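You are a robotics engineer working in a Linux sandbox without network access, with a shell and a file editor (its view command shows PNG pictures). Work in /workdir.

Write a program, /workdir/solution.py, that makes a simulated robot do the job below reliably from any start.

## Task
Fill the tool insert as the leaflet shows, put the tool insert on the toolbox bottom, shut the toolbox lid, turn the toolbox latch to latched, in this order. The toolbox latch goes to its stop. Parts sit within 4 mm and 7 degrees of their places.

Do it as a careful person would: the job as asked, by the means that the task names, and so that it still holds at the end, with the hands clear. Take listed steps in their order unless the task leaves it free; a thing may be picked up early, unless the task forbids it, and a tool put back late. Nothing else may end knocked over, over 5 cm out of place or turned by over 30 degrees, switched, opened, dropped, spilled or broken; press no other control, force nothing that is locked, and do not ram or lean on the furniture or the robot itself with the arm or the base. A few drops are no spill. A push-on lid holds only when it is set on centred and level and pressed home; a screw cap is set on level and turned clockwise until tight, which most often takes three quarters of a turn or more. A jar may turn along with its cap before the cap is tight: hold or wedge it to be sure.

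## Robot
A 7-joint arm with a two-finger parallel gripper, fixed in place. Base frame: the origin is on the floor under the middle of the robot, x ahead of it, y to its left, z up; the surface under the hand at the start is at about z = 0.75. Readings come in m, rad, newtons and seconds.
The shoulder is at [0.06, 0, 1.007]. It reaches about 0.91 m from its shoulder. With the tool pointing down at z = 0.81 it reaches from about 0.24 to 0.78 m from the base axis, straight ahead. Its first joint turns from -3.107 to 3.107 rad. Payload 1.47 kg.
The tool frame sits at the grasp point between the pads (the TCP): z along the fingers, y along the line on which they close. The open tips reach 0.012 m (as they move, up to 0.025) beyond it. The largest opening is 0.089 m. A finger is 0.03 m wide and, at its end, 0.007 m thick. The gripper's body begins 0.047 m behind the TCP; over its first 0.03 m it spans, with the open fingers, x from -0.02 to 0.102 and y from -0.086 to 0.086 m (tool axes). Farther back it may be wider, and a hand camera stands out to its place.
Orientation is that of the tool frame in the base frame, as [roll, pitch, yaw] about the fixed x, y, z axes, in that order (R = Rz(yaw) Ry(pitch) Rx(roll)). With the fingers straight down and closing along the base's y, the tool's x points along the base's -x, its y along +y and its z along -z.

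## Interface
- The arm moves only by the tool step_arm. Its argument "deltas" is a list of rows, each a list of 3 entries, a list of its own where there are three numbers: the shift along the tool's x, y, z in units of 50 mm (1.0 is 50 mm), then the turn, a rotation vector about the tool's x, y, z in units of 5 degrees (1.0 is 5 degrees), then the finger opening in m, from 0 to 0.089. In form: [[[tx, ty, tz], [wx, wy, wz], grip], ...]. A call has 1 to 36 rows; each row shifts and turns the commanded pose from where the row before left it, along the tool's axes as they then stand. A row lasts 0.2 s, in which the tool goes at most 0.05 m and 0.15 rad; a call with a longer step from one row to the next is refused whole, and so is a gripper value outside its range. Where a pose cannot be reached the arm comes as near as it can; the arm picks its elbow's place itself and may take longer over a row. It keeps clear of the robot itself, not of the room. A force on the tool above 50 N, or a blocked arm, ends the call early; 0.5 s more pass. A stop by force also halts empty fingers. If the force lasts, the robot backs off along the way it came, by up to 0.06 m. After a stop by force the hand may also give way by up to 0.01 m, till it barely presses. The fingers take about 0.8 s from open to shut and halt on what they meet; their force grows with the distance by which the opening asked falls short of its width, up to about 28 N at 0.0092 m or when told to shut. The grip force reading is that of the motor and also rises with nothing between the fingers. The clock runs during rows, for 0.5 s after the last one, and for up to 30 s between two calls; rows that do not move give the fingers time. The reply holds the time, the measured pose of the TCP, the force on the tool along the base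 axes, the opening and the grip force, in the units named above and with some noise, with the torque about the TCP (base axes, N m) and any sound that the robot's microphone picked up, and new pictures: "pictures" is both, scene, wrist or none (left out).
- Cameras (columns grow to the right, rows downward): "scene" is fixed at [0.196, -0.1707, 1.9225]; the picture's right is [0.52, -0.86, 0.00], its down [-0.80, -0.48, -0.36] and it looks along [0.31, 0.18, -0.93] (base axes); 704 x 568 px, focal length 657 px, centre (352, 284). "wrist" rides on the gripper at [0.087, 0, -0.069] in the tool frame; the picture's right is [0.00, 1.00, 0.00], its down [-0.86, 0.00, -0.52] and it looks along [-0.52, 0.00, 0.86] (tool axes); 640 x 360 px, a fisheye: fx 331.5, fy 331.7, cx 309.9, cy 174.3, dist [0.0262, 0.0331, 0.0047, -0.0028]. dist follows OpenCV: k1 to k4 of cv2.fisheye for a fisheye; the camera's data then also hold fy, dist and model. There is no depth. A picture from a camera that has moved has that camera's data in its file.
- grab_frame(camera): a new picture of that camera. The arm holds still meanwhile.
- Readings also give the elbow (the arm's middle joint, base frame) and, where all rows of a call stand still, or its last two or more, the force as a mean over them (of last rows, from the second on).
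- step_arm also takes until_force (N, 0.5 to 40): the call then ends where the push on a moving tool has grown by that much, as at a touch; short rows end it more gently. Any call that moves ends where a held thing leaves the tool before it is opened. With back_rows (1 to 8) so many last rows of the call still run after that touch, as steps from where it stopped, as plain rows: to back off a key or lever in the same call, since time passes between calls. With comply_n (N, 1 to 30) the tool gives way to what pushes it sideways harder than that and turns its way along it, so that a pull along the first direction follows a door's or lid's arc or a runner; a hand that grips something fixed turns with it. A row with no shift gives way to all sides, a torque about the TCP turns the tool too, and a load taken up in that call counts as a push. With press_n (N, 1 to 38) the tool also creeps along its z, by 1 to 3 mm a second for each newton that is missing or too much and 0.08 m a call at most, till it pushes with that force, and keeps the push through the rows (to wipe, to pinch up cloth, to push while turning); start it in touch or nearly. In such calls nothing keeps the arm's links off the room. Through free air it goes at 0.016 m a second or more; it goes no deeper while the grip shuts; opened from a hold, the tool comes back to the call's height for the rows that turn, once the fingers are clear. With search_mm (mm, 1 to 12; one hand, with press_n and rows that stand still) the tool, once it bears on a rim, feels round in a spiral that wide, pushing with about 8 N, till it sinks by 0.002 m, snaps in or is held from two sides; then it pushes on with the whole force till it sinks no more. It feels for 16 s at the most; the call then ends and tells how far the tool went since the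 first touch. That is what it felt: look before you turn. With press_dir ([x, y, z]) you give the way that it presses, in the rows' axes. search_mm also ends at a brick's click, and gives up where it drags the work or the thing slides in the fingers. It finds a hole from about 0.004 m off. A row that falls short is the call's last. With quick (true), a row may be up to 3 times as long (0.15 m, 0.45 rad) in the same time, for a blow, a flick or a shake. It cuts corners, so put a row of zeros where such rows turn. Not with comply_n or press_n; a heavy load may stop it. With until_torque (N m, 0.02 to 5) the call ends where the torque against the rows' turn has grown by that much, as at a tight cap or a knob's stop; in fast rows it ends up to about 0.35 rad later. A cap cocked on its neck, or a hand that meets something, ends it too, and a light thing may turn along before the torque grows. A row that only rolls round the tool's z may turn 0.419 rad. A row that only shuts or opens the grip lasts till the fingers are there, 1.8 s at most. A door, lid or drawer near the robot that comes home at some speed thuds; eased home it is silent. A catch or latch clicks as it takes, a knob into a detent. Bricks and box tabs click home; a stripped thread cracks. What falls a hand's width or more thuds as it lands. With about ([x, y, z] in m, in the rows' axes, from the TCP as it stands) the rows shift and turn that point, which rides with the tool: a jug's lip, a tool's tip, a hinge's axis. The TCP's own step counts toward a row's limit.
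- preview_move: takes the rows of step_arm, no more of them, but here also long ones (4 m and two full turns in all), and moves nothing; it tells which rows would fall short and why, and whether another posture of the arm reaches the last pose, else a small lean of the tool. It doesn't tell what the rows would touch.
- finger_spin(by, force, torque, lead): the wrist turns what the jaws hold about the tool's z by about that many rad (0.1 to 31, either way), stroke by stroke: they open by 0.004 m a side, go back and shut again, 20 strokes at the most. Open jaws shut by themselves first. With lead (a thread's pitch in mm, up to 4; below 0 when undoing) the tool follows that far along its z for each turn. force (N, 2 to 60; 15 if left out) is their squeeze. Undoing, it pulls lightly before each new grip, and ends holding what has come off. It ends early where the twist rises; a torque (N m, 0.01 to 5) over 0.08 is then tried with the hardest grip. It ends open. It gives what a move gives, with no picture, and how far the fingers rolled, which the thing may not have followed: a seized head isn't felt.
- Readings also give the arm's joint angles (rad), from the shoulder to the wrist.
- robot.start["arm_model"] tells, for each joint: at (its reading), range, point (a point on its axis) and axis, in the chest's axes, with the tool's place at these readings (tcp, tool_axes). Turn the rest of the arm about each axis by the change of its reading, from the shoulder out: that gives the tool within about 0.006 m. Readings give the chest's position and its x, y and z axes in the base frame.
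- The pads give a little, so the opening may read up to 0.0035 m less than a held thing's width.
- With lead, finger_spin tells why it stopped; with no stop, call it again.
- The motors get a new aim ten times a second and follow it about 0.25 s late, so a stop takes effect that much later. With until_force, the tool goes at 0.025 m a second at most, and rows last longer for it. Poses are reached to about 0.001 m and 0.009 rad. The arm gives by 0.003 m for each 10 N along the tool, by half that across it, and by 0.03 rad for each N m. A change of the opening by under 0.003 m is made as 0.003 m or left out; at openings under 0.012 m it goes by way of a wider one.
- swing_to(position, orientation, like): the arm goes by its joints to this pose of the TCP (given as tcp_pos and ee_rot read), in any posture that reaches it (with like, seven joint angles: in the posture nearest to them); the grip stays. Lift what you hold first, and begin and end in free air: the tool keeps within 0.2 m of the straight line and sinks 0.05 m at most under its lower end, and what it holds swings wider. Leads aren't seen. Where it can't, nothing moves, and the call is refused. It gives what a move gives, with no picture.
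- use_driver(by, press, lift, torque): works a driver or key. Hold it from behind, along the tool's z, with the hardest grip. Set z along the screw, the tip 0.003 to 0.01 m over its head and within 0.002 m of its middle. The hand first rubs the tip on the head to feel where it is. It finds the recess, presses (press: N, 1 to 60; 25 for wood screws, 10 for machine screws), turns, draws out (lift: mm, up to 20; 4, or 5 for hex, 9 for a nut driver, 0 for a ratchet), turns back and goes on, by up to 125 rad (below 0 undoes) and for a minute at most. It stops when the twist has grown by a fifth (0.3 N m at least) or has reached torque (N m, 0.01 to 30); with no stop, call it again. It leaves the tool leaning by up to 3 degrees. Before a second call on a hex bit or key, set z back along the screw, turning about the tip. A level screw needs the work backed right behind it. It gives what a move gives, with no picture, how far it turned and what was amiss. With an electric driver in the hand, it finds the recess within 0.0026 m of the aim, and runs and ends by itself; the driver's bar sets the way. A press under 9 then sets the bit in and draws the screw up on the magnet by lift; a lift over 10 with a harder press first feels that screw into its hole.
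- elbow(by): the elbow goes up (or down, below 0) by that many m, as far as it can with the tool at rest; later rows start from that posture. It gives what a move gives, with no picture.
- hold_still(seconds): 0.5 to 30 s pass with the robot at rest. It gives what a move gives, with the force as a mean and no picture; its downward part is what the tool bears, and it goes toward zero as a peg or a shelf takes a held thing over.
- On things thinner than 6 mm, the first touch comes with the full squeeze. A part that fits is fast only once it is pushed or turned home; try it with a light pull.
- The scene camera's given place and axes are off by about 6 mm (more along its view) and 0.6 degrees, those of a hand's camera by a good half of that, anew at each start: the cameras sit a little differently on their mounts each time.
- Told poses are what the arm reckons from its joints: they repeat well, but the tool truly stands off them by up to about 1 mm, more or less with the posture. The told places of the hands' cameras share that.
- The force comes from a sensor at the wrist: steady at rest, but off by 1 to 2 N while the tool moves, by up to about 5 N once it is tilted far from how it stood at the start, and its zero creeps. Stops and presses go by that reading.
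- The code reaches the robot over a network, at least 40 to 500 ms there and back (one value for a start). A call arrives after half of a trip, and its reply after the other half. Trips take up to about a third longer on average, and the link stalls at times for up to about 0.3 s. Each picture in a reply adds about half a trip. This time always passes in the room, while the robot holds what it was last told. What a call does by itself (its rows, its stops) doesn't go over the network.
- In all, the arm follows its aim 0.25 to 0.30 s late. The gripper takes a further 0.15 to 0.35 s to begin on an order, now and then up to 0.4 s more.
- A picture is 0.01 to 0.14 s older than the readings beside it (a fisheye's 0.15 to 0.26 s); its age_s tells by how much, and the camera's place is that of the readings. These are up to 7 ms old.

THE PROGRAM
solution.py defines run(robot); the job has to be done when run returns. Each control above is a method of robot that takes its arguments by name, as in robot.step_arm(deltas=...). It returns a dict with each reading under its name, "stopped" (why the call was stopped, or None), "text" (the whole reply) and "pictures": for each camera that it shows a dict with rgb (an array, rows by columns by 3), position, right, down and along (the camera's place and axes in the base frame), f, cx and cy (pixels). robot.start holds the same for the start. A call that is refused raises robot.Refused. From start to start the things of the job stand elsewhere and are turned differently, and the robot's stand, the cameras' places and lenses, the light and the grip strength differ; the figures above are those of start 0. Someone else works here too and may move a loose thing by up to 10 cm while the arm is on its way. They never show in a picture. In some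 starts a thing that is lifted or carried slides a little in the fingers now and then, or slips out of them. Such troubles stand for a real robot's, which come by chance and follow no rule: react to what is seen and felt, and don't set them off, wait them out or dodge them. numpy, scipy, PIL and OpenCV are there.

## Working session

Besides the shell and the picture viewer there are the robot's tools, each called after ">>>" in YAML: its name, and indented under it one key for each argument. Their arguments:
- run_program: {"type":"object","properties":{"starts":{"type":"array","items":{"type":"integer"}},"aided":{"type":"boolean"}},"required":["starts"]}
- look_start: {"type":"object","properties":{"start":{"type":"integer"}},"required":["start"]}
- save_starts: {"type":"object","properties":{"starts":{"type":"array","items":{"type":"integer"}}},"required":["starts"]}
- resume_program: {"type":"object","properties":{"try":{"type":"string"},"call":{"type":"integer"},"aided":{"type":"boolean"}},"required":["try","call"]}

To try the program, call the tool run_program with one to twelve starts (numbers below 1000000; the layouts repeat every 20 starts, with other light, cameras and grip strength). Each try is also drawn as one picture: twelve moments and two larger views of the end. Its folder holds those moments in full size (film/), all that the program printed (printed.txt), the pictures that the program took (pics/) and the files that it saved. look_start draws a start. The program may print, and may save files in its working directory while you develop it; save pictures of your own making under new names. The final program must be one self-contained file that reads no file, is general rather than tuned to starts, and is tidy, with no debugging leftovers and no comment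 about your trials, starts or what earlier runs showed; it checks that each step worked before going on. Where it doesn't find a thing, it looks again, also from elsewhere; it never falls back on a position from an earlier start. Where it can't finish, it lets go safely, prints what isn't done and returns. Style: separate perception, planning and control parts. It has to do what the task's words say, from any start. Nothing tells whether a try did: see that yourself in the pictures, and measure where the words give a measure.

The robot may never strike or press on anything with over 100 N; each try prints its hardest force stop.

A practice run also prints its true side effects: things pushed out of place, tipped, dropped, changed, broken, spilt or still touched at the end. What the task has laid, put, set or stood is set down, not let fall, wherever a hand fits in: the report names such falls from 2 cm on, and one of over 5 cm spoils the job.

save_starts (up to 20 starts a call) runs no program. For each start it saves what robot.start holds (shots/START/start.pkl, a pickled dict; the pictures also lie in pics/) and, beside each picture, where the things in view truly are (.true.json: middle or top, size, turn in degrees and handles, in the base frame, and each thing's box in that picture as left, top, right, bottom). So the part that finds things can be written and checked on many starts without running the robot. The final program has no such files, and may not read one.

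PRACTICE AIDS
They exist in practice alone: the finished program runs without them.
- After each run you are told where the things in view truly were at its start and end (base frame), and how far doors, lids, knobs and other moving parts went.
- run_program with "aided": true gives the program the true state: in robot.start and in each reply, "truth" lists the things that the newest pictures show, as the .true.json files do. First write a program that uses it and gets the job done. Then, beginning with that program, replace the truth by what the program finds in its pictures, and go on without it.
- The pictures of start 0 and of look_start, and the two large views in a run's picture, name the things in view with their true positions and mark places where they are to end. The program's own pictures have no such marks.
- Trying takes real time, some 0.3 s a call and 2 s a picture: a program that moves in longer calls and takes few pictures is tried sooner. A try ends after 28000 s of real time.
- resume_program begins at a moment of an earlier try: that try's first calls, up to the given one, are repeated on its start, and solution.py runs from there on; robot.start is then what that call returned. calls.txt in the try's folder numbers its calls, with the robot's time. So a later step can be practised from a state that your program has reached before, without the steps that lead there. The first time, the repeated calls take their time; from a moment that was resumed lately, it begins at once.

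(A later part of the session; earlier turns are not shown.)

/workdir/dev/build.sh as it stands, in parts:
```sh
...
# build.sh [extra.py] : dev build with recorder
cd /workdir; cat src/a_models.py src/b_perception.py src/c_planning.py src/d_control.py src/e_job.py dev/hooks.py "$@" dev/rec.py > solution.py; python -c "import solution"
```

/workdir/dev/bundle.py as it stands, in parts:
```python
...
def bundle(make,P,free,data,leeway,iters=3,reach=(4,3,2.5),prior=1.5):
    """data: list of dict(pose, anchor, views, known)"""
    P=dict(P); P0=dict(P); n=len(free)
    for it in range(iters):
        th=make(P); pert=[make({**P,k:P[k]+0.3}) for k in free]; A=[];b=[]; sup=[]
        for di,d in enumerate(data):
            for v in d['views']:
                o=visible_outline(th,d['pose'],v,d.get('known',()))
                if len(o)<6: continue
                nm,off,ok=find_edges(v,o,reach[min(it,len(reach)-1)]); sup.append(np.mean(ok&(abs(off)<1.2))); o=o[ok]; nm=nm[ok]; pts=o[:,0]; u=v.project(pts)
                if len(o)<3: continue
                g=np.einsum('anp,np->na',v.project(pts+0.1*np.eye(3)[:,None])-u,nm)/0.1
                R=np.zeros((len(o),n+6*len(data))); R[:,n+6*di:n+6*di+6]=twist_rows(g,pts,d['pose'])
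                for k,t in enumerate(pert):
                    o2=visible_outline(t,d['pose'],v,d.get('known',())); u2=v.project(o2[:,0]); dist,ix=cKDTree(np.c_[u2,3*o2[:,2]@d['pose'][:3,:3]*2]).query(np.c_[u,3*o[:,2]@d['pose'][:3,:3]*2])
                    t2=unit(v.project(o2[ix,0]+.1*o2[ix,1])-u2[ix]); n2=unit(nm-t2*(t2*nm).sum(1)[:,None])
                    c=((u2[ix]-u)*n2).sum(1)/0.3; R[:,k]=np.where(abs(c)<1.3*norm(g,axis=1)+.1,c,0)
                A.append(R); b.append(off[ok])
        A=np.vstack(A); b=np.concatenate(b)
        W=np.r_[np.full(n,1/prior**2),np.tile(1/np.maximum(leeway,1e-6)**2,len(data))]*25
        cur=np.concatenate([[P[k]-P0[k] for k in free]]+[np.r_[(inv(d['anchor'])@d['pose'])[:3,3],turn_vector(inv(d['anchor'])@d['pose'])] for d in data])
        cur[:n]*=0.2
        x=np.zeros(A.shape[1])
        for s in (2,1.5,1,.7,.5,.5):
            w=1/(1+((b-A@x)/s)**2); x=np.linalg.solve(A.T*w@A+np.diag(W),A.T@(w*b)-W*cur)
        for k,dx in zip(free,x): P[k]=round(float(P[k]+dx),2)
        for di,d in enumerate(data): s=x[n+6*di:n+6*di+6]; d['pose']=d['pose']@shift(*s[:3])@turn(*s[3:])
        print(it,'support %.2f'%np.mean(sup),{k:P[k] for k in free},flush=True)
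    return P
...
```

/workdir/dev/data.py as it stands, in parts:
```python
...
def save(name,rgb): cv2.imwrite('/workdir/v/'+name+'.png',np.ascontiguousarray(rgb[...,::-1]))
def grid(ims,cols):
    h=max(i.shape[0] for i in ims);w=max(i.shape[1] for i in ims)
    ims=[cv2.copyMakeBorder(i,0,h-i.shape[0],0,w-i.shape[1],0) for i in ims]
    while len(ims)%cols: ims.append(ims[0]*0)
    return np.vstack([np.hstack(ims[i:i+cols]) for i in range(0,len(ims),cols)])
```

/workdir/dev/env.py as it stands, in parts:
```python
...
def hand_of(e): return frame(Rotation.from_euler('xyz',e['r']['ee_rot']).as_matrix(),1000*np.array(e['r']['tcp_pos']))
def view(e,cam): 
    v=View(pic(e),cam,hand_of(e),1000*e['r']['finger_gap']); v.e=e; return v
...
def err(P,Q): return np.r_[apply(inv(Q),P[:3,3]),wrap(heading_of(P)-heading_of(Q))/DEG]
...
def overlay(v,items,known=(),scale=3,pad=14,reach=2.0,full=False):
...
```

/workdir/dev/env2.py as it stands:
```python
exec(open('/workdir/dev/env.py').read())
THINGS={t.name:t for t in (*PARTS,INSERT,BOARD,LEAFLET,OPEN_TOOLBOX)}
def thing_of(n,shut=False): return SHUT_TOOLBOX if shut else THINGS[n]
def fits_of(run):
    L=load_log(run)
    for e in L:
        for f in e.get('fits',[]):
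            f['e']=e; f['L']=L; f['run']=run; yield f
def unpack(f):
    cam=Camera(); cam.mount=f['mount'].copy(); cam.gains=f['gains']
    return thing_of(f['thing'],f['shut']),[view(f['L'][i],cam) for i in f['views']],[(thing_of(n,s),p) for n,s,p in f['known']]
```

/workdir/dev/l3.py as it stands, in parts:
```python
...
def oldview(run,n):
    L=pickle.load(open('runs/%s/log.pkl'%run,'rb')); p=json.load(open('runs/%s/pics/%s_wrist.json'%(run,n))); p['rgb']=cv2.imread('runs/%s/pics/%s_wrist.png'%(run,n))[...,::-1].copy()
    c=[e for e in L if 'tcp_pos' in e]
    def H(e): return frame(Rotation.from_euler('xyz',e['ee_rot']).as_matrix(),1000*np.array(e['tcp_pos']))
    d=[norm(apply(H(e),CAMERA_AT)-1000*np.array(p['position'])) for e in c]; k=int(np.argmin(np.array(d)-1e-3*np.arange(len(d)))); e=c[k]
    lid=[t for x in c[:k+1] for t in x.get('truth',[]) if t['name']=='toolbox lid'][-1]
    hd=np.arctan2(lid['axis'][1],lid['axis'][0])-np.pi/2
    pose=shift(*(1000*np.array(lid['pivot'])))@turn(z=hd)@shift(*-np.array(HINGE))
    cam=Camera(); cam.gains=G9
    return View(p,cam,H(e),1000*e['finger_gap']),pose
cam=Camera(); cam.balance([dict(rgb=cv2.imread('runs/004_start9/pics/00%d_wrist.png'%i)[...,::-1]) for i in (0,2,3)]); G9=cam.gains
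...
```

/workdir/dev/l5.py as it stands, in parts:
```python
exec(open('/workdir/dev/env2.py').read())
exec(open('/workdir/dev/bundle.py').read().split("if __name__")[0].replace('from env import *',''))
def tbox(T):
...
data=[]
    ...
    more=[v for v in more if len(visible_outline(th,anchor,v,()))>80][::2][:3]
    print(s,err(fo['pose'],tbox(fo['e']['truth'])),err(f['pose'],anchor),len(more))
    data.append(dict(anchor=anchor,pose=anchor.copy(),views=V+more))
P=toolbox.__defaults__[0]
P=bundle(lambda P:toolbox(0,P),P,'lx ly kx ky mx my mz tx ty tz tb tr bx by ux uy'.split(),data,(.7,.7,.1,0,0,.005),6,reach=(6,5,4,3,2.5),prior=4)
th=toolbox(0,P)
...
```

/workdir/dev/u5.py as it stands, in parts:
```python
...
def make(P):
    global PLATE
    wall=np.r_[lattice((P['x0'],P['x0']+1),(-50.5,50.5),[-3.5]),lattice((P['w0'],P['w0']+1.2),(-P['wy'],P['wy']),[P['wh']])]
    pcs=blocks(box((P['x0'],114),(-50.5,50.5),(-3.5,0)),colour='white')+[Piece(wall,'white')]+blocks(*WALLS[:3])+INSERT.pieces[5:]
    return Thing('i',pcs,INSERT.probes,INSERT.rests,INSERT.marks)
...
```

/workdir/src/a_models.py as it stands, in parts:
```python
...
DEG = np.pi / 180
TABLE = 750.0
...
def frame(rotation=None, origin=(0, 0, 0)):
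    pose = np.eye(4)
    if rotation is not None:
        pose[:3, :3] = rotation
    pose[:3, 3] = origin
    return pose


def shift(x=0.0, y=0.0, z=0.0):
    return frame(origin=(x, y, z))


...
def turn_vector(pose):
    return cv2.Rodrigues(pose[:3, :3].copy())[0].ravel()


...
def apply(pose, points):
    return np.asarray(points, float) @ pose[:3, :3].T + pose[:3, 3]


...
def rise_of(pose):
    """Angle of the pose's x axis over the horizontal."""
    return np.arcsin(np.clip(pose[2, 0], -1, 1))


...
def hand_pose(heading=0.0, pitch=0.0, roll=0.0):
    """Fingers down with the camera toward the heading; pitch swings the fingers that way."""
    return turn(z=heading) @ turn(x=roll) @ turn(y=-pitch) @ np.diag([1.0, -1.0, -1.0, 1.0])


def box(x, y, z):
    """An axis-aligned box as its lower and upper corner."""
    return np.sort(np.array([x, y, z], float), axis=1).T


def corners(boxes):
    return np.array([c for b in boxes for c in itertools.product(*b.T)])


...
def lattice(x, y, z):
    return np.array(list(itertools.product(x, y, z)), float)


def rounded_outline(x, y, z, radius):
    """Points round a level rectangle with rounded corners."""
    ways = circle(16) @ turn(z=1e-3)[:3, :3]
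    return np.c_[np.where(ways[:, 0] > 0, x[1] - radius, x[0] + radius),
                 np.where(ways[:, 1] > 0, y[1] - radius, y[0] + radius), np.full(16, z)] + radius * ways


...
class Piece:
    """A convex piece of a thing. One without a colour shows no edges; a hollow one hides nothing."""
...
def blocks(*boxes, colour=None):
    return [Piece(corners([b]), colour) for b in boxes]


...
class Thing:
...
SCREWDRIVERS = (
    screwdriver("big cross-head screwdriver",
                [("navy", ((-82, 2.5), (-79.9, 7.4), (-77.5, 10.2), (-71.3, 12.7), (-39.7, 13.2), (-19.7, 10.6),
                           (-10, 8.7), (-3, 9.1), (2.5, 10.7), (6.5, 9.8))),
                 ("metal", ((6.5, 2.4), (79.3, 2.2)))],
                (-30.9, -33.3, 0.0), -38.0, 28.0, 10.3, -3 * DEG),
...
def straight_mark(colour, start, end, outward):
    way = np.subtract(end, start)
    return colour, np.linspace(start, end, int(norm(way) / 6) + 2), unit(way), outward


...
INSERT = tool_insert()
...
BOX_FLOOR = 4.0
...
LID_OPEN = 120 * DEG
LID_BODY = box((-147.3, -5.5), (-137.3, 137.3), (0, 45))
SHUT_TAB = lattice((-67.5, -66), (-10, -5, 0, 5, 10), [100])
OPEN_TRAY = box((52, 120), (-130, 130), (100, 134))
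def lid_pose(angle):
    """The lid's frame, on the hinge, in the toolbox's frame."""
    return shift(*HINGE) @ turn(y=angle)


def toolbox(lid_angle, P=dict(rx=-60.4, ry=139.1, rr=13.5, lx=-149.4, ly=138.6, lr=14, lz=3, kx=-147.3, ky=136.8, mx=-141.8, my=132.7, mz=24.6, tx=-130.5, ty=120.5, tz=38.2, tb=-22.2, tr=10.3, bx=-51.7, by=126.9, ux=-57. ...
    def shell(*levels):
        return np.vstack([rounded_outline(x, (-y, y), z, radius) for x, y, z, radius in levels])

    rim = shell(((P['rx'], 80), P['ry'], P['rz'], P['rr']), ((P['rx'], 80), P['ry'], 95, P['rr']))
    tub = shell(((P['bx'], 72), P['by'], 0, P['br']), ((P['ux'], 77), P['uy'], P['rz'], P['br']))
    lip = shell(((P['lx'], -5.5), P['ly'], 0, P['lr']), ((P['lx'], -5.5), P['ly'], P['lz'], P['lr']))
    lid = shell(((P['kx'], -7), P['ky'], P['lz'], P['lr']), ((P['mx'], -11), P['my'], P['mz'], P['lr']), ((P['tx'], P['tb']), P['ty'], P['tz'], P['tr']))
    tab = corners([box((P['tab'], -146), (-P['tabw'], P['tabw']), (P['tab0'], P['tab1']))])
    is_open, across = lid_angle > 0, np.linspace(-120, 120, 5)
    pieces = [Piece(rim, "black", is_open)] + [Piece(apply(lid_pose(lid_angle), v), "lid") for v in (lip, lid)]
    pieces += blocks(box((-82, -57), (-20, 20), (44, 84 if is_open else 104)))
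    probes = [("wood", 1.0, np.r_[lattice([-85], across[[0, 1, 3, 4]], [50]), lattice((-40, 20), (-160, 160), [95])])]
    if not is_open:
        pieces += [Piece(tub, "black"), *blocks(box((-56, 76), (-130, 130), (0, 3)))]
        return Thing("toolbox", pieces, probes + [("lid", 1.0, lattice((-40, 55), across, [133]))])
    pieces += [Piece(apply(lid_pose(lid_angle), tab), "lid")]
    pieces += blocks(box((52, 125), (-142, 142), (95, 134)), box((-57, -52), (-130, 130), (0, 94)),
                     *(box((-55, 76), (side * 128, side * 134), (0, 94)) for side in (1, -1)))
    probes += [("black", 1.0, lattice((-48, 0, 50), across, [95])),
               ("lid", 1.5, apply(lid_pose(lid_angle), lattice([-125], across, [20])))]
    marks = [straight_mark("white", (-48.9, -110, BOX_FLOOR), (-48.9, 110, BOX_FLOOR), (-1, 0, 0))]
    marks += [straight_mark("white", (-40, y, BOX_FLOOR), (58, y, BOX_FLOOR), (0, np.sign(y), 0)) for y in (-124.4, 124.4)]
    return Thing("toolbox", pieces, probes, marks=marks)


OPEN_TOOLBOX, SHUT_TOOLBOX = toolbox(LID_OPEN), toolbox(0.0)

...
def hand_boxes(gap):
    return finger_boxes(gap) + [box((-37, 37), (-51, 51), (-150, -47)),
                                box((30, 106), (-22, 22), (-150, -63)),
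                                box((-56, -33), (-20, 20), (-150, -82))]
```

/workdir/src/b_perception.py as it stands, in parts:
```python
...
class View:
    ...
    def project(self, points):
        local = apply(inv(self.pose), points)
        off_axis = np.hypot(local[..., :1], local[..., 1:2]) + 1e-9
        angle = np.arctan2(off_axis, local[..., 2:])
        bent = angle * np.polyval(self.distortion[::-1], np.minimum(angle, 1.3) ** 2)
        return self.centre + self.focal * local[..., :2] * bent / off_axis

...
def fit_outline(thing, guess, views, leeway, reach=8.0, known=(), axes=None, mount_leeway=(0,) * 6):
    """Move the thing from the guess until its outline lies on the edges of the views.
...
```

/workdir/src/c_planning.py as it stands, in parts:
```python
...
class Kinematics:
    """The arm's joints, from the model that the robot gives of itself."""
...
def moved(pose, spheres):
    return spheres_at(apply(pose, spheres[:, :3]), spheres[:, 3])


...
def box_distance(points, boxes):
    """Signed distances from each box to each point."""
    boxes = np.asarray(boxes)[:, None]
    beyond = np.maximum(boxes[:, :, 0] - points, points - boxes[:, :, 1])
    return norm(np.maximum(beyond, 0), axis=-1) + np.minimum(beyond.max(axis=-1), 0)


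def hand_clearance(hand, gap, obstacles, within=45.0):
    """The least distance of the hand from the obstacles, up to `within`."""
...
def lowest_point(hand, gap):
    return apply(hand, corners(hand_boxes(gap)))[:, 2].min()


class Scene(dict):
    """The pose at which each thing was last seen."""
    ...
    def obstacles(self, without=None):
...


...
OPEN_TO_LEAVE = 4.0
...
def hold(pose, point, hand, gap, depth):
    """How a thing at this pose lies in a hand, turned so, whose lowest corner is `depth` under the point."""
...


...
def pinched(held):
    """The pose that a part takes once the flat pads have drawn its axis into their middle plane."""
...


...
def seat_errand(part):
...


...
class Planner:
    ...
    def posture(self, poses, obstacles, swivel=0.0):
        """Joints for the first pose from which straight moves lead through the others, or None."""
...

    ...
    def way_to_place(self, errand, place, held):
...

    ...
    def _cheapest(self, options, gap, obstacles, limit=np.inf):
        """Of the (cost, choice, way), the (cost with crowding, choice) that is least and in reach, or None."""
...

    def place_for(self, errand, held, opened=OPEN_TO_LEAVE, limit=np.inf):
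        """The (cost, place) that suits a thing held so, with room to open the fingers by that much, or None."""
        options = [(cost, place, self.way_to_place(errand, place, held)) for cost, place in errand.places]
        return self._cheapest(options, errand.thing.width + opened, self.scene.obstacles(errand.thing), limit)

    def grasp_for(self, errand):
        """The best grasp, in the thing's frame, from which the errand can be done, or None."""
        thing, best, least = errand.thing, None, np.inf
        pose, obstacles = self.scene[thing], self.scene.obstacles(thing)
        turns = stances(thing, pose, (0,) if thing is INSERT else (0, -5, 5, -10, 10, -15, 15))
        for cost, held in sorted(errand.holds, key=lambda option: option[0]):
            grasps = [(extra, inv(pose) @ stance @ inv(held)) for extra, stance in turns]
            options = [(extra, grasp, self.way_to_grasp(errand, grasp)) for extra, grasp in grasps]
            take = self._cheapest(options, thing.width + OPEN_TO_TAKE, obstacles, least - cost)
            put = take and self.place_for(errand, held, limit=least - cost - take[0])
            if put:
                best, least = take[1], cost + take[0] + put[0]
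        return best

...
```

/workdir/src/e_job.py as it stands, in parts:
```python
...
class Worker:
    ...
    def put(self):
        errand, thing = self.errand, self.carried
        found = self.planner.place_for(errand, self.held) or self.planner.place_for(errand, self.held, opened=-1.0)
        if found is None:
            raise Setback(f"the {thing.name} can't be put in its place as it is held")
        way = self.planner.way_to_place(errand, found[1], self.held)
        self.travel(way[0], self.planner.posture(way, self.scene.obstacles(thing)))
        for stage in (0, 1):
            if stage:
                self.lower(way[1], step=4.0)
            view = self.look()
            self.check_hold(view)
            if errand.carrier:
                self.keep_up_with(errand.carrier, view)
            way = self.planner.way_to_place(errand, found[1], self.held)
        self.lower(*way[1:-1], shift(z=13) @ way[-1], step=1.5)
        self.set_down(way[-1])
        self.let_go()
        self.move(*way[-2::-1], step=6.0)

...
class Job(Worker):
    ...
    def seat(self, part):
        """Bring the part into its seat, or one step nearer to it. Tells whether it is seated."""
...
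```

View /workdir/v/a.png

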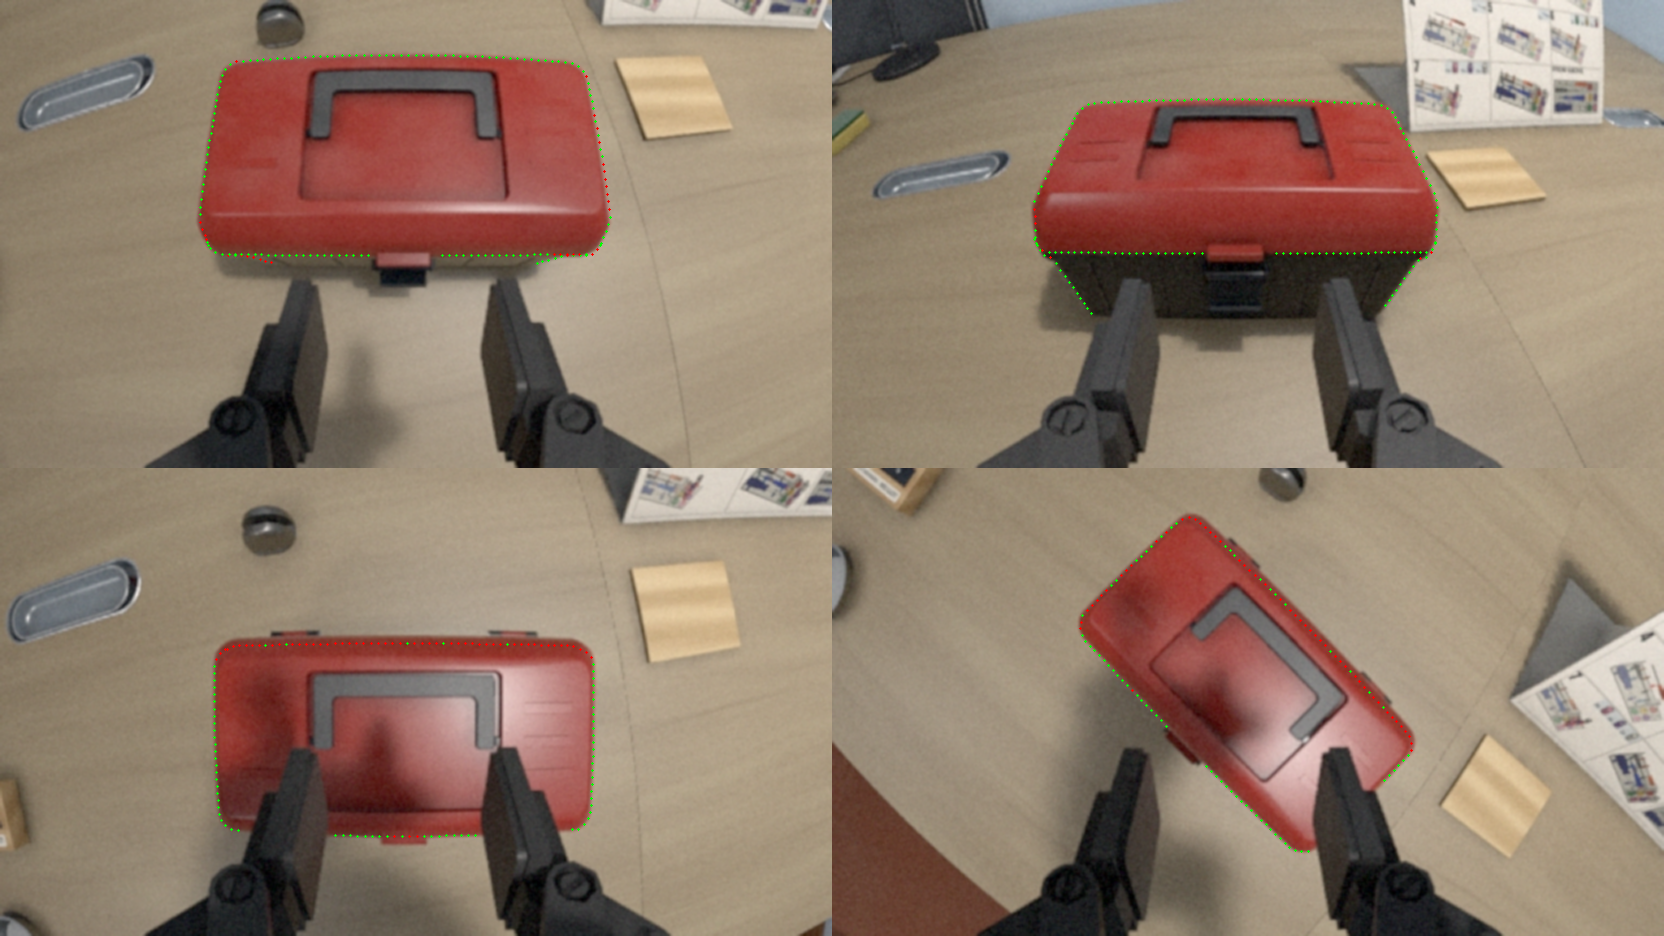

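```bash
cd /workdir; python - <<'EOF'
p='src/a_models.py'; s=open(p).read()
old=s[s.index("def toolbox("):s.index("    pieces += blocks(box((-82, -57)")]
new='''def toolbox(lid_angle, P=dict(rx=-60.4, ry=139.1, rr=13.5, lx=-147.5, ly=139, lr=14, lz=0, lb=-3, mb=-10, mx=-138.8, my=131.8, mz=32.3, tx=-130.4, ty=124.1, tz=41.1, tb=-22.2, tr=10.7, bx=-52.2, by=124.9, ux=-57.5, uy=133.8, br=11, rz=88.7, tab=-154.8, tabw=16.6, tab0=-4, tab1=5)):
    def shell(*levels):
        return np.vstack([rounded_outline(x, (-y, y), z, radius) for x, y, z, radius in levels])

    rim = shell(((P['rx'], 80), P['ry'], P['rz'], P['rr']), ((P['rx'], 80), P['ry'], 95, P['rr']))
    tub = shell(((P['bx'], 72), P['by'], 0, P['br']), ((P['ux'], 77), P['uy'], P['rz'], P['br']))
    lid = shell(((P['lx'], P['lb']), P['ly'], P['lz'], P['lr']), ((P['mx'], P['mb']), P['my'], P['mz'], P['lr']), ((P['tx'], P['tb']), P['ty'], P['tz'], P['tr']))
    tab = corners([box((P['tab'], -146), (-P['tabw'], P['tabw']), (P['tab0'], P['tab1']))])
    is_open, across = lid_angle > 0, np.linspace(-120, 120, 5)
    pieces = [Piece(rim, "black", is_open), Piece(apply(lid_pose(lid_angle), lid), "lid")]
'''
s=s.replace(old,new); open(p,'w').write(s)
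s=open('dev/bundle.py').read()
s=s.replace("th=make(P); pert=[make({**P,k:P[k]+0.3}) for k in free]; A","TH={a:(make(P,a),[make({**P,k:P[k]+0.3},a) for k in free]) for a in set(d['arg'] for d in data)}; A").replace("            for v in d['views']:\n","            th,pert=TH[d['arg']]\n            for v in d['views']:\n")
open('dev/bundle2.py','w').write(s.split("if __name__")[0].replace('from env import *',''))
s=open('dev/l5.py').read()
s=s.replace("exec(open('/workdir/dev/bundle.py').read().split(\"if __name__\")[0].replace('from env import *',''))","exec(open('/workdir/dev/bundle2.py').read())")
s=s.replace("    print(s,err(fo","    #").replace("data.append(dict(anchor=anchor,pose=anchor.copy(),views=V+more))","data.append(dict(arg=0,anchor=anchor,pose=anchor.copy(),views=V+more[:1])); _,V,K=unpack(fo); data.append(dict(arg=LID_OPEN,anchor=fo['pose'],pose=fo['pose'].copy(),views=V+[view(F[k-1]['e'],V[0].camera)],known=K))")
s=s[:s.index("P=bundle")]+'''P=bundle(lambda P,a:toolbox(a,P),P,'lx ly lz lb mb mx my mz tx ty tz tb lr rx ry tab'.split(),data,(.7,.7,.1,0,0,.005),5,reach=(4,4,3,2.5),prior=4)
for d in data:
    th=toolbox(d['arg'],P); o=[]
    for V in (d['views'][:2],d['views'][2:]):
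        f=fit_outline(th,d['anchor']@shift(2,2),V,(8,8,0,0,0,.3),8,d.get('known',())); o+=[err(f.pose,d['anchor'])[[0,1,3]].round(1),np.round(f.support,2),round(f.strain,1)]
    print(int(d['arg']),*o)
'''
open('dev/l6.py','w').write(s)
EOF
python dev/l6.py | tail -17 | cut -c1-300
```

```text
4 support 0.89 {'lx': -146.46, 'ly': 138.89, 'lz': 0.73, 'lb': 0.2, 'mb': -8.76, 'mx': -139.71, 'my': 132.94, 'mz': 29.48, 'tx': -127.14, 'ty': 125.68, 'tz': 40.27, 'tb': -20.75, 'lr': 10.59, 'rx': -60.58, 'ry': 138.86, 'tab': -154.8}
0 [-0.1  1.1  0.1] [0.92 0.96] 0.3 [ 0.   0.6 -0.1] [0.92] 0.0
2 [ 0.1  0.1 -0. ] [0.84 0.89] 0.2 [-0.2 -1.4  0.1] [0.95] 0.0
0 [ 0.4 -0.4  0. ] [0.89 0.95] 0.3 [ 0.3 -0.6 -0. ] [0.96] 0.0
2 [0.4 0.  0. ] [0.81 0.86] 0.3 [ 0.1 -0.   0.2] [0.95] 0.0
0 [ 0.6  0.6 -0.1] [0.91 0.97] 0.2 [ 0.8  0.4 -0.1] [0.94] 0.0
2 [ 0.7  0.  -0. ] [0.81 0.9 ] 0.3 [ 0.3 -1.1  0.1] [0.95] 0.0
0 [ 0.6 -0.1  0.2] [0.98 0.97] 0.3 [ 0.1 -0.5  0.1] [0.93] 0.0
2 [0.3 0.  0. ] [0.89 0.99] 0.6 [ 0.1 -0.9  0.1] [0.93] 0.0
0 [-0.   0.1 -0.3] [0.97 0.98] 0.5 [-0.2 -0.  -0.4] [0.92] 0.0
2 [ 0.2  0.1 -0. ] [0.81 0.99] 0.4 [-0.7 -1.5  0.1] [0.96] 0.0
0 [-0.  -0.3 -0.3] [0.99 0.98] 0.4 [-0.2 -0.3 -0.4] [0.9] 0.0
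2 [ 0.5  0.1 -0. ] [0.79 0.88] 0.5 [-0.1 -1.1  0.2] [0.95] 0.0
0 [0.9 1.2 0.1] [0.97 0.97] 0.5 [0.5 0.4 0.2] [0.93] 0.0
2 [ 0.7  0.1 -0. ] [0.84 0.82] 0.5 [ 0.5 -1.1  0.2] [0.94] 0.0
0 [-0.4  0.3 -0.1] [0.96 0.97] 0.1 [-0.4  0.5 -0.1] [0.91] 0.0
2 [ 0.6  0.1 -0. ] [0.72 0.88] 0.7 [ 0.1 -0.7  0.1] [0.93] 0.0
```

```bash
cd /workdir; for s in 42 43 57 58; do echo "--- $s"; grep -v '^   #' runs/016_start$s/p.txt | grep -B9 -m1 "can't be put" | cut -c1-130; done
```

```text
--- 42
== find big cross-head screwdriver @24 
  fit locate big cross- ok [89 78] c0.91 s0.5 [-1.1 -0.1 -0.3  0.  -0.6  0.3]
  fit locate slim flat  ok [96 96] c0.88 s0.1 [-0.6 -0.1  0.4 -0.   0.   0.2]
  fit locate mains test ok [96 95] c0.69 s0.2 [-1.4 -0.4 -0.2 -0.   0.2  0. ]
== take big cross-head screwdriver  @28 
  fit keep_up big cross- ok [98] c0.64 s0.0 [ 0.8 -0.3 -0.  -0.   0.  -0.2]
  fit keep_up big cross- ok [92] c0.59 s0.0 [ 0.1  0.2  0.  -0.  -0.   0.1]
  fit check_h big cross- ok [87] c0.65 s0.0 [-0.5 -0.  -0.4  0.1 -0.3  1. ]
== put  @37 big cross-head screwdriver
!! SETBACK the big cross-head screwdriver can't be put in its place as it is held @37
--- 43
== seat slim flat screwdriver @44 
== find slim flat screwdriver @44 
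  fit locate slim flat  ok [72 68] c1.00 s0.1 [ 0.1  0.4 -0.5 -0.  -0.5 -0.1]
  detect slim flat  [72 68] c1.00 s0.1 [ 450.7 -410.8  755.4] 95/0 0.9s
== take slim flat screwdriver  @48 
  fit keep_up slim flat  ok [85] c0.85 s0.0 [ 0.2 -0.4  0.  -0.   0.  -0.1]
  fit keep_up slim flat  ok [81] c1.00 s0.0 [ 1.1  0.4 -0.   0.   0.   0. ]
  fit check_h slim flat  ok [74] c1.00 s0.0 [-1.7  0.6  0.1 -0.   0.2 -1.1]
== put  @57 slim flat screwdriver
!! SETBACK the slim flat screwdriver can't be put in its place as it is held @57
--- 57
  fit check_s slim cross ok [92] c0.65 s0.0 [ 0.2  0.  -0.  -0.  -0.2  0. ]
== seat mains tester @96 
== find mains tester @96 
  fit locate mains test ok [93 92] c0.79 s0.4 [-1.3  0.1 -0.3  0.   0.1 -0. ]
== take mains tester  @100 
  fit keep_up mains test ok [90] c0.64 s0.0 [-0.3  0.  -0.  -0.   0.  -0.1]
  fit keep_up mains test ok [92] c0.74 s0.0 [ 0.4  0.2 -0.   0.   0.   0. ]
  fit check_h mains test ok [84] c0.46 s0.0 [-0.5  0.6 -0.1 -0.   0.1  0. ]
== put  @109 mains tester
!! SETBACK the mains tester can't be put in its place as it is held @109
--- 58
== fill_insert  @46 
== seat big cross-head screwdriver @46 
== find big cross-head screwdriver @46 
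  fit locate big cross- ok [85 86] c0.91 s0.3 [-0.3 -0.4  0.1  0.  -0.9 -0.1]
== take big cross-head screwdriver  @50 
  fit keep_up big cross- ok [94] c0.88 s0.0 [ 0.7 -0.2 -0.   0.   0.  -0.1]
  fit keep_up big cross- ok [89] c0.53 s0.0 [ 0.   0.1  0.  -0.  -0.  -0.1]
  fit check_h big cross- ok [79] c0.76 s0.0 [-0.3  0.  -0.7 -0.  -0.6  0. ]
== put  @59 big cross-head screwdriver
!! SETBACK the big cross-head screwdriver can't be put in its place as it is held @59
```

```bash
cd /workdir; python - <<'EOF'
p='src/a_models.py'; s=open(p).read()
old=s[s.index("def toolbox("):s.index("OPEN_TOOLBOX, SHUT_TOOLBOX =")]
new='''def shell(*levels):
    """Points round a body with rounded corners, from its (front, back, half width, height) at several levels."""
    return np.vstack([rounded_outline((front, back), (-y, y), z, 11.5) for front, back, y, z in levels])


RIM = shell((-60.5, 80, 138.9, 88.7), (-60.5, 80, 138.9, 95))
TUB = shell((-52.2, 72, 124.9, 0), (-57.5, 77, 133.8, 88.7))
LID = shell((-146.5, 0, 138.9, 0.7), (-139.7, -8.8, 132.9, 29.5), (-127.1, -20.8, 125.7, 40.3))
ACROSS = np.linspace(-120, 120, 5)
ROUND_THE_BOX = ("wood", 1.0, np.r_[lattice([-85], ACROSS[[0, 1, 3, 4]], [50]), lattice((-40, 20), (-160, 160), [95])])


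def open_toolbox():
    lid = lid_pose(LID_OPEN)
    pieces = [Piece(RIM, "black", hollow=True), Piece(apply(lid, LID), "lid"), Piece(apply(lid, corners([LID_TAB])), "lid"),
              *blocks(box((-82, -57), (-20, 20), (44, 84)), box((52, 125), (-142, 142), (95, 134)),
                      box((-57, -52), (-130, 130), (0, 94)),
                      *(box((-55, 76), (side * 128, side * 134), (0, 94)) for side in (1, -1)))]
    probes = [("black", 1.0, lattice((-48, 0, 50), ACROSS, [95])),
              ("lid", 1.5, apply(lid, lattice([-125], ACROSS, [20]))), ROUND_THE_BOX]
    marks = [straight_mark("white", (-48.9, -110, BOX_FLOOR), (-48.9, 110, BOX_FLOOR), (-1, 0, 0))]
    marks += [straight_mark("white", (-40, y, BOX_FLOOR), (58, y, BOX_FLOOR), (0, np.sign(y), 0)) for y in (-124.4, 124.4)]
    return Thing("open toolbox", pieces, probes, marks=marks)


def shut_toolbox():
    pieces = [Piece(RIM, "black"), Piece(TUB, "black"), Piece(apply(lid_pose(0.0), LID), "lid"),
              *blocks(box((-82, -57), (-20, 20), (44, 104)), box((-56, 76), (-130, 130), (0, 3)))]
    return Thing("shut toolbox", pieces, [("lid", 1.0, lattice((-40, 55), ACROSS, [133])), ROUND_THE_BOX])


'''
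s=s.replace(old,new).replace("OPEN_TOOLBOX, SHUT_TOOLBOX = toolbox(LID_OPEN), toolbox(0.0)","OPEN_TOOLBOX, SHUT_TOOLBOX = open_toolbox(), shut_toolbox()")
s=s.replace("SHUT_TAB = lattice","LID_TAB = box((-154.8, -146), (-16.6, 16.6), (-4, 5))\nSHUT_TAB = lattice")
open(p,'w').write(s)
s=open('dev/env2.py').read()
s=s.replace("def thing_of","THINGS['toolbox']=OPEN_TOOLBOX\ndef thing_of")
s+='''
def planner_at(f):
    L=f['L']; sc=Scene()
    for n,s,p in f['known']: sc[thing_of(n,s)]=p
    th=thing_of(f['thing'],f['shut']); sc[th]=f['pose']
    st=[e['state'] for e in L[:f['e']['i']+1] if 'state' in e][-1]
    sc.seated={THINGS[n] for n in st['seated']}-{th}; sc.free_spots=st['spots']
    return Planner(Kinematics(L[0]['r']),sc),th
'''
open('dev/env2.py','w').write(s)
EOF
cat > dev/p1.py <<'EOF'
exec(open('/workdir/dev/env2.py').read())
for s,call in ((42,37),(43,57),(57,109),(58,59)):
    F=[f for f in fits_of('016_start%d'%s) if f['e']['i']<=call]; f=F[-1]
    g=[x for x in F if x['who']=='locate' and x['thing']==f['thing']][-1]
    pl,th=planner_at(g); er=seat_errand(th); grasp=pl.grasp_for(er)
    pl,th=planner_at(f); held=inv(hand_of(f['e']))@f['pose']
    print(s,th.name,'plan',inv(grasp)[:3,3],turn_vector(inv(grasp))/DEG,'held',held[:3,3],turn_vector(held)/DEG)
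    ob=pl.scene.obstacles(th)
    for name,h in (('pinched plan',pinched(inv(grasp))),('held',held)):
        for c,place in er.places:
            way=pl.way_to_place(er,place,h)
            print('  ',name,[round(hand_clearance(w,th.width+4,ob,5),1) for w in way],[round(hand_clearance(w,th.width-1,ob,5),1) for w in way],'low %.1f'%(lowest_point(way[-1],th.width)-TABLE),pl.posture(way,ob) is not None, 'roll %.0f'%(np.arcsin(way[-1][2,1])/DEG))
EOF
python dev/p1.py 2>&1 | sed 's/np.float64//g'
```

```text
42 big cross-head screwdriver plan [-37.95  -0.    27.76] [  -0. -167.   -0.] held [-39.15  -0.04  28.24] [   1.4  -167.32    0.06]
   pinched plan [(5.0), (5.0), (1.0)] [(5.0), (5.0), (1.2)] low 9.7 True roll -0
   held [(5.0), (5.0), (-0.2)] [(5.0), (5.0), (-0.2)] low 10.2 True roll -0
43 slim flat screwdriver plan [-35.59  -0.    30.46] [  -0. -170.    0.] held [-37.9    0.64  31.25] [  -1.68 -169.78   -0.1 ]
   pinched plan [(5.0), (5.0), (1.4)] [(5.0), (5.0), (2.6)] low 15.0 True roll 0
   held [(5.0), (5.0), (0.1)] [(5.0), (5.0), (0.1)] low 15.1 True roll 0
57 mains tester plan [-26.89   0.    27.87] [  -0.  -167.9    0. ] held [-27.52   0.57  26.71] [   0.06 -167.97    0.03]
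   pinched plan [(5.0), (5.0), (5.0), (4.1), (0.6)] [(5.0), (5.0), (5.0), (4.0), (0.9)] low 12.4 True roll -0
   held [(5.0), (5.0), (5.0), (3.1), (0.0)] [(5.0), (5.0), (5.0), (3.1), (0.3)] low 11.2 True roll -0
58 big cross-head screwdriver plan [-37.95   0.    27.76] [  -0. -167.    0.] held [-39.16   0.01  28.08] [   0.01 -167.53    0.04]
   pinched plan [(5.0), (5.0), (1.0)] [(5.0), (5.0), (1.2)] low 9.7 True roll -0
   held [(5.0), (5.0), (0.1)] [(5.0), (5.0), (0.1)] low 10.2 True roll -0
```

```bash
cd /workdir; cat > dev/p2.py <<'EOF'
exec(open('/workdir/dev/env2.py').read())
sc=Scene(); sc[INSERT]=shift(500,0,753.5)
def worst(hand,gap,ob):
    B=np.array(hand_boxes(gap)); loc=moved(inv(hand),ob); D=box_distance(loc[:,:3],B)-loc[:,3]; i,j=np.unravel_index(D.argmin(),D.shape)
    return '%.1f(b%d %s)'%(D.min(),i,','.join('%d'%x for x in apply(inv(sc[INSERT]),ob[j,:3])))
for p in SCREWDRIVERS:
    ob=sc.obstacles(); print(p.name,'seat x',p.seat[0,3], 'depth',min(8.0,p.width/2-2))
    pose=frame(p.rests[-1][:3,:3])
    for heading in (0,np.pi):
      for pitch in (-10,0,10):
        o=[]
        for slide in (-16,-8,0,8):
            h=hold(pose,apply(pose,(p.grip_at+slide,0,0)),hand_pose(heading,pitch*DEG),p.width,min(8.0,p.width/2-2))
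            o.append(worst(sc[INSERT]@p.seat@inv(h),p.width+4,ob))
        print('  ',int(heading),pitch,*o)
    sc[p]=sc[INSERT]@p.seat
EOF
python dev/p2.py
```

```text
big cross-head screwdriver seat x -30.9 depth 8.0
   0 -10 -1.0(b1 -93,-16,19) -1.6(b3 -62,-9,20) -1.3(b3 -57,-9,20) -0.3(b3 -57,-9,20)
   0 0 -1.0(b1 -93,-16,19) -1.1(b3 -62,-9,20) -2.4(b3 -62,-9,20) -2.8(b3 -62,-9,20)
   0 10 -1.0(b1 -93,-16,19) -1.0(b1 -93,-16,19) 1.0(b1 -62,-9,20) -0.2(b3 -62,-9,20)
   3 -10 -1.0(b0 -93,-16,19) -1.0(b0 -93,-16,19) 1.0(b0 -62,-9,20) -0.2(b2 -62,-9,20)
   3 0 -1.0(b0 -93,-16,19) -1.1(b2 -62,-9,20) -2.4(b2 -62,-9,20) -2.8(b2 -62,-9,20)
   3 10 -1.0(b0 -93,-16,19) -1.6(b2 -62,-9,20) -1.3(b2 -57,-9,20) -0.3(b2 -57,-9,20)
slim flat screwdriver seat x -42.75 depth 4.0
   0 -10 -1.0(b0 -103,10,19) -1.0(b0 -100,10,19) 0.5(b0 -62,3,20) 0.5(b0 -62,3,20)
   0 0 -1.0(b0 -103,10,19) -1.0(b0 -100,10,19) 0.7(b0 -62,3,20) 0.5(b0 -62,3,20)
   0 10 -1.0(b0 -103,10,19) -1.0(b0 -100,10,19) 1.5(b0 -62,3,20) 0.5(b0 -62,3,20)
   3 -10 -1.0(b1 -103,10,19) -1.0(b0 -100,28,19) 1.5(b1 -62,3,20) 0.5(b1 -62,3,20)
   3 0 -1.0(b1 -103,10,19) -1.0(b0 -100,28,19) 0.7(b1 -62,3,20) 0.5(b1 -62,3,20)
   3 10 -1.0(b1 -103,10,19) -1.0(b0 -100,28,19) 0.5(b1 -62,3,20) 0.5(b1 -62,3,20)
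slim cross-head screwdriver seat x -19.4 depth 4.0
   0 -10 -1.3(b1 36,31,18) -1.3(b1 36,31,18) 2.3(b1 26,23,16) 1.6(b1 -7,23,19)
   0 0 -3.1(b5 47,4,60) -1.3(b1 36,31,18) 2.3(b1 26,23,16) 1.6(b1 -5,23,19)
   0 10 -11.6(b5 47,16,60) -3.8(b5 47,8,60) 2.3(b1 26,23,16) 1.6(b1 -5,23,19)
   3 -10 -11.6(b4 47,16,60) -3.8(b4 47,8,60) 2.3(b0 26,23,16) 1.6(b0 -5,23,19)
   3 0 -3.1(b4 47,4,60) -1.3(b0 36,31,18) 2.3(b0 26,23,16) 1.6(b0 -5,23,19)
   3 10 -1.3(b0 36,31,18) -1.3(b0 36,31,18) 2.3(b0 26,23,16) 1.6(b0 -7,23,19)
mains tester seat x -19.75 depth 5.5
   0 -10 -1.4(b1 25,-13,19) -1.4(b1 25,-13,19) 0.6(b0 -7,14,19) 0.6(b0 -7,14,19)
   0 0 -1.4(b1 25,-13,19) -1.4(b1 25,-13,19) 0.3(b2 -2,14,19) 0.1(b2 -2,14,19)
   0 10 -2.0(b1 47,-16,60) -1.4(b1 25,-13,19) 0.6(b0 -5,14,19) 0.6(b0 -7,14,19)
   3 -10 -2.0(b0 47,-16,60) -1.4(b0 25,-13,19) 0.6(b1 -5,14,19) 0.6(b1 -7,14,19)
   3 0 -1.4(b0 25,-13,19) -1.4(b0 25,-13,19) 0.3(b3 -2,14,19) 0.1(b3 -2,14,19)
   3 10 -1.4(b0 25,-13,19) -1.4(b0 25,-13,19) 0.6(b1 -7,14,19) 0.6(b1 -7,14,19)
```

```bash
cd /workdir; python - <<'EOF'
p='src/c_planning.py'; s=open(p).read()
old=s[s.index("    def place_for("):s.index("    def grasp_for(")]
new='''    def place_for(self, errand, held, give=0.0, limit=np.inf):
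        """The (cost, place) that suits a thing held so, or None. The fingers may nudge things by `give`."""
        options = [(cost, place, self.way_to_place(errand, place, held)) for cost, place in errand.places]
        obstacles = self.scene.obstacles(errand.thing) - (0, 0, 0, give)
        return self._cheapest(options, errand.thing.width + OPEN_TO_LEAVE, obstacles, limit)

'''
s=s.replace(old,new); open(p,'w').write(s)
p='src/e_job.py'; s=open(p).read()
s=s.replace("self.held, opened=-1.0)","self.held, give=2.0)"); open(p,'w').write(s)
EOF
grep -v '^   #' runs/016_start42/p.txt | sed -n '/== seat purple/,/== seat white/p' | grep -v 'locate [gyrw]\|locate pink' | cut -c1-120 | head -70
```

```text
== seat purple socket @319 
== find purple socket @319 
  fit locate purple soc ok [69 68] c0.68 s0.3 [ 1.7 -0.   1.4 -0.1 -2.2 -3.5]
  detect purple soc [72 64] c0.77 s0.5 [738.7 102.2 758.5] -178/0 2.4s
  hex purple -178/0 -0.21
== take purple socket  @325 
  fit keep_up purple soc ok [85] c0.61 s0.0 [ 1.5 -0.1  0.  -0.   0.   0.5]
  fit keep_up purple soc ok [83] c0.41 s0.0 [ 0.8  0.1 -0.   0.   0.  -1.5]
  fit check_h purple soc ok [77] c0.46 s0.0 [-0.3  0.5  0.   0.   0.3  0.5]
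== put  @334 purple socket
  fit check_h purple soc FAIL [34] c0.59 s0.0 [ 1.6 -0.9 -0.8 -0.1  4.  -1.6]
  fit check_h purple soc FAIL [32] c0.58 s0.0 [ 1.1  0.   0.2 -0.   1.4  0.1]
!! SETBACK the purple socket didn't go down into its place @342
== back_off  @342 purple socket
== put  @343 purple socket
  fit check_h purple soc FAIL [26] c0.70 s0.0 [-0.2 -0.3  0.  -0.   0.3 -0.6]
  fit check_h purple soc FAIL [32] c0.68 s0.0 [ 0.3 -0.3 -0.  -0.  -0.1 -0.6]
!! SETBACK the purple socket didn't go down into its place @349
== back_off  @349 purple socket
== put  @350 purple socket
  fit check_h purple soc FAIL [42] c0.72 s0.0 [-0.4  0.2  0.7  0.  -3.1  0.3]
  fit check_h purple soc FAIL [29] c0.72 s0.0 [ 0.4  0.2  0.1  0.  -2.1  0.5]
!! SETBACK the purple socket didn't go down into its place @356
== put_aside  @356 purple socket
== back_off  @356 purple socket
== put  @357 purple socket
  fit check_h purple soc FAIL [28] c0.65 s0.0 [ 0.1 -0.1 -0.2  0.  -1.6 -0.2]
  fit check_h purple soc FAIL [29] c0.67 s0.0 [-0.  -0.5  0.8  0.   0.4 -0.7]
!! SETBACK the purple socket didn't go down into its place @363
== back_off  @363 purple socket
== put  @364 purple socket
  fit check_h purple soc FAIL [33] c0.58 s0.0 [ 0.1 -0.5  0.2 -0.1  2.7 -0.9]
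  fit check_h purple soc FAIL [32] c0.61 s0.0 [-0.1 -0.1  1.1  0.  -0.9 -0.1]
!! SETBACK the purple socket didn't go down into its place @370
== back_off  @370 purple socket
== put  @371 purple socket
  fit check_h purple soc FAIL [38] c0.66 s0.0 [ 0.  -0.5 -0.3 -0.   1.6 -0.7]
  fit check_h purple soc FAIL [27] c0.60 s0.0 [ 0.2 -0.3 -0.2 -0.1  0.9 -0.7]
!! SETBACK the purple socket didn't go down into its place @377
== back_off  @379 
== seat purple socket @381 
== find purple socket @381 
  fit locate purple soc FAIL [62 27] c0.62 s0.3 [-0.2  0.1 -1.5  0.  -5.9  0.2]
  detect purple soc [81 82] c0.67 s0.4 [405.2 242.7 758.5] 125/0 2.3s
  hex purple 125/0 0.30
  hex purple -54/0 -0.46
== take purple socket  @385 
  fit keep_up purple soc ok [74] c0.94 s0.0 [-0.6  0.5  0.   0.   0.   0.5]
  fit keep_up purple soc ok [79] c0.88 s0.0 [ 0.7 -0.3 -0.   0.  -0.   0.5]
  fit check_h purple soc ok [67] c0.61 s0.0 [ 0.7 -0.1  0.   0.  -0.1  0.1]
== put  @394 purple socket
  fit check_h purple soc ok [75] c0.59 s0.0 [-3.4  0.3  2.5  0.1  1.8 -0.5]
  fit check_h purple soc ok [84] c0.38 s0.0 [-1.5  0.1  1.2  0.1 -0.3 -0.5]
== seat purple socket @404 
== find purple socket @404 
  fit locate purple soc ok [80 91] c0.58 s0.4 [0.4 0.9 1.4 0.  0.  0. ]
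  hex purple -99/89 0.38
  hex purple -99/89 0.40
== take purple socket  @410 
  fit keep_up purple soc ok [85] c0.66 s0.0 [ 0.1 -0.2  0.   0.   0.   0. ]
  fit keep_up purple soc ok [79] c0.53 s0.0 [-0.4 -0.  -0.   0.   0.   0. ]
  fit check_h purple soc ok [86] c0.35 s0.0 [-0.5 -0.5 -0.1 -0.   0.3 -0.4]
== put  @419 purple socket
  fit check_h purple soc ok [88] c0.44 s0.0 [ 0.9 -0.4  0.1  0.1  0.1 -0.3]
  fit keep_up tool inser ok [91] c0.82 s0.0 [ 0.4 -0.1 -0.  -0.   0.   0.1]
  fit check_h purple soc ok [89] c0.52 s0.0 [-0.1  0.1 -0.2 -0.1 -0.3  0. ]
  fit keep_up tool inser ok [80] c0.84 s0.0 [ 0.1  0.2 -0.  -0.   0.  -0. ]
  fit keep_up tool inser ok [89] c0.80 s0.0 [-0.2 -0.2  0.  -0.   0.   0. ]
  fit check_s purple soc ok [84] c0.56 s0.0 [ 0.2 -0.1 -0.4  0.   0.1  0. ]
== seat white socket @430 
```

```bash
cd /workdir; cat > dev/see.py <<'EOF'
exec(open('/workdir/dev/env2.py').read())
# see.py RUN from to who [thing] : crops of the fits
run,a,b,who=sys.argv[1],int(sys.argv[2]),int(sys.argv[3]),sys.argv[4]; ims=[]
for f in fits_of(run):
    if a<=f['e']['i']<=b and f['who'].startswith(tuple(who.split(','))) and (len(sys.argv)<6 or f['thing'].startswith(sys.argv[5])):
        th,V,K=unpack(f); pose=f['pose'] if f['ok'] else f['guess']
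        t=[t for t in f['e']['r'].get('truth',[]) if t['name']==NAMES.get(th,th.name)]
        H=hand_of(f['e'])
        print(f['e']['i'],f['who'][:7],f['ok'],'est',apply(inv(H),pose[:3,3]).round(1),'rise %.0f'%(rise_of(pose)/DEG),*(('true',apply(inv(H),1000*np.array(t[0]['centre'])).round(1),'tilt',t[0]['tilt'],'yaw',t[0]['yaw']) if t and 'centre' in t[0] else ()),'gap %.1f'%(1000*f['e']['r']['finger_gap']))
        for v in V:
            sc=3 if th.is_socket else 1
            im=overlay(v,[(th,pose)],K,scale=sc,full=True); u=(v.project(pose[:3,3])*sc).astype(int)
            if th.is_socket: im=cv2.getRectSubPix(im,(380,380),tuple(map(float,u)))
            cv2.putText(im,str(f['e']['i']),(3,20),0,.7,(255,255,0),2); ims.append(im)
save('a',grid(ims,min(len(ims),5 if ims[0].shape[1]<400 else 3)))
EOF
python dev/see.py 016_start42 320 349 keep,check purple; python dev/see.py 016_start42 320 400 keep,check purple | tail -5;  python dev/see.py 016_start42 320 349 keep,check,loc purple >/dev/null
```

```text
328 keep_up True est [ 4.7 -0.5 88.7] rise -0 true [ 4.9 -0.6 89.2] tilt 90 yaw 91.0 gap 25.6
330 keep_up True est [ 5.  -0.7 43.1] rise -0 true [ 6.  -0.9 43.6] tilt 90 yaw 91.0 gap 25.6
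333 check_h True est [ 4.9  0.5 17.6] rise -0 true [ 6.2  0.4 18.1] tilt 90 yaw 91.0 gap 16.4
338 check_h False est [ 4.9  0.5 17.6] rise 0 true [ 6.   0.4 28.5] tilt 63 yaw -84.0 gap 16.4
340 check_h False est [ 4.9  0.5 17.6] rise 0 true [ 6.4  0.  28.4] tilt 63 yaw -84.0 gap 16.4
345 check_h False est [ 4.9  0.5 17.6] rise 0 true [ 6.9  0.  27.6] tilt 67 yaw -89.0 gap 16.4
347 check_h False est [ 4.9  0.5 17.6] rise 0 true [ 6.4  0.7 28. ] tilt 67 yaw -89.0 gap 16.4
388 keep_up True est [-62.5   0.7  67.5] rise -0 true [-63.3   1.5  67.2] tilt 90 yaw -144.0 gap 25.6
390 keep_up True est [-27.2  -0.3  41.3] rise 0 true [-27.6   0.8  41.6] tilt 90 yaw -144.0 gap 25.6
393 check_h True est [-6.1 -0.1 27. ] rise 0 true [-6.8 -0.1 27.7] tilt 90 yaw -141.0 gap 16.4
398 check_h True est [-9.5  0.1 29.5] rise 88 true [-6.5 -0.4 27.3] tilt 1 yaw 51.0 gap 16.4
400 check_h True est [-11.    0.2  30.8] rise 90 true [-7.8 -0.  27.6] tilt 2 yaw 50.0 gap 16.4
```

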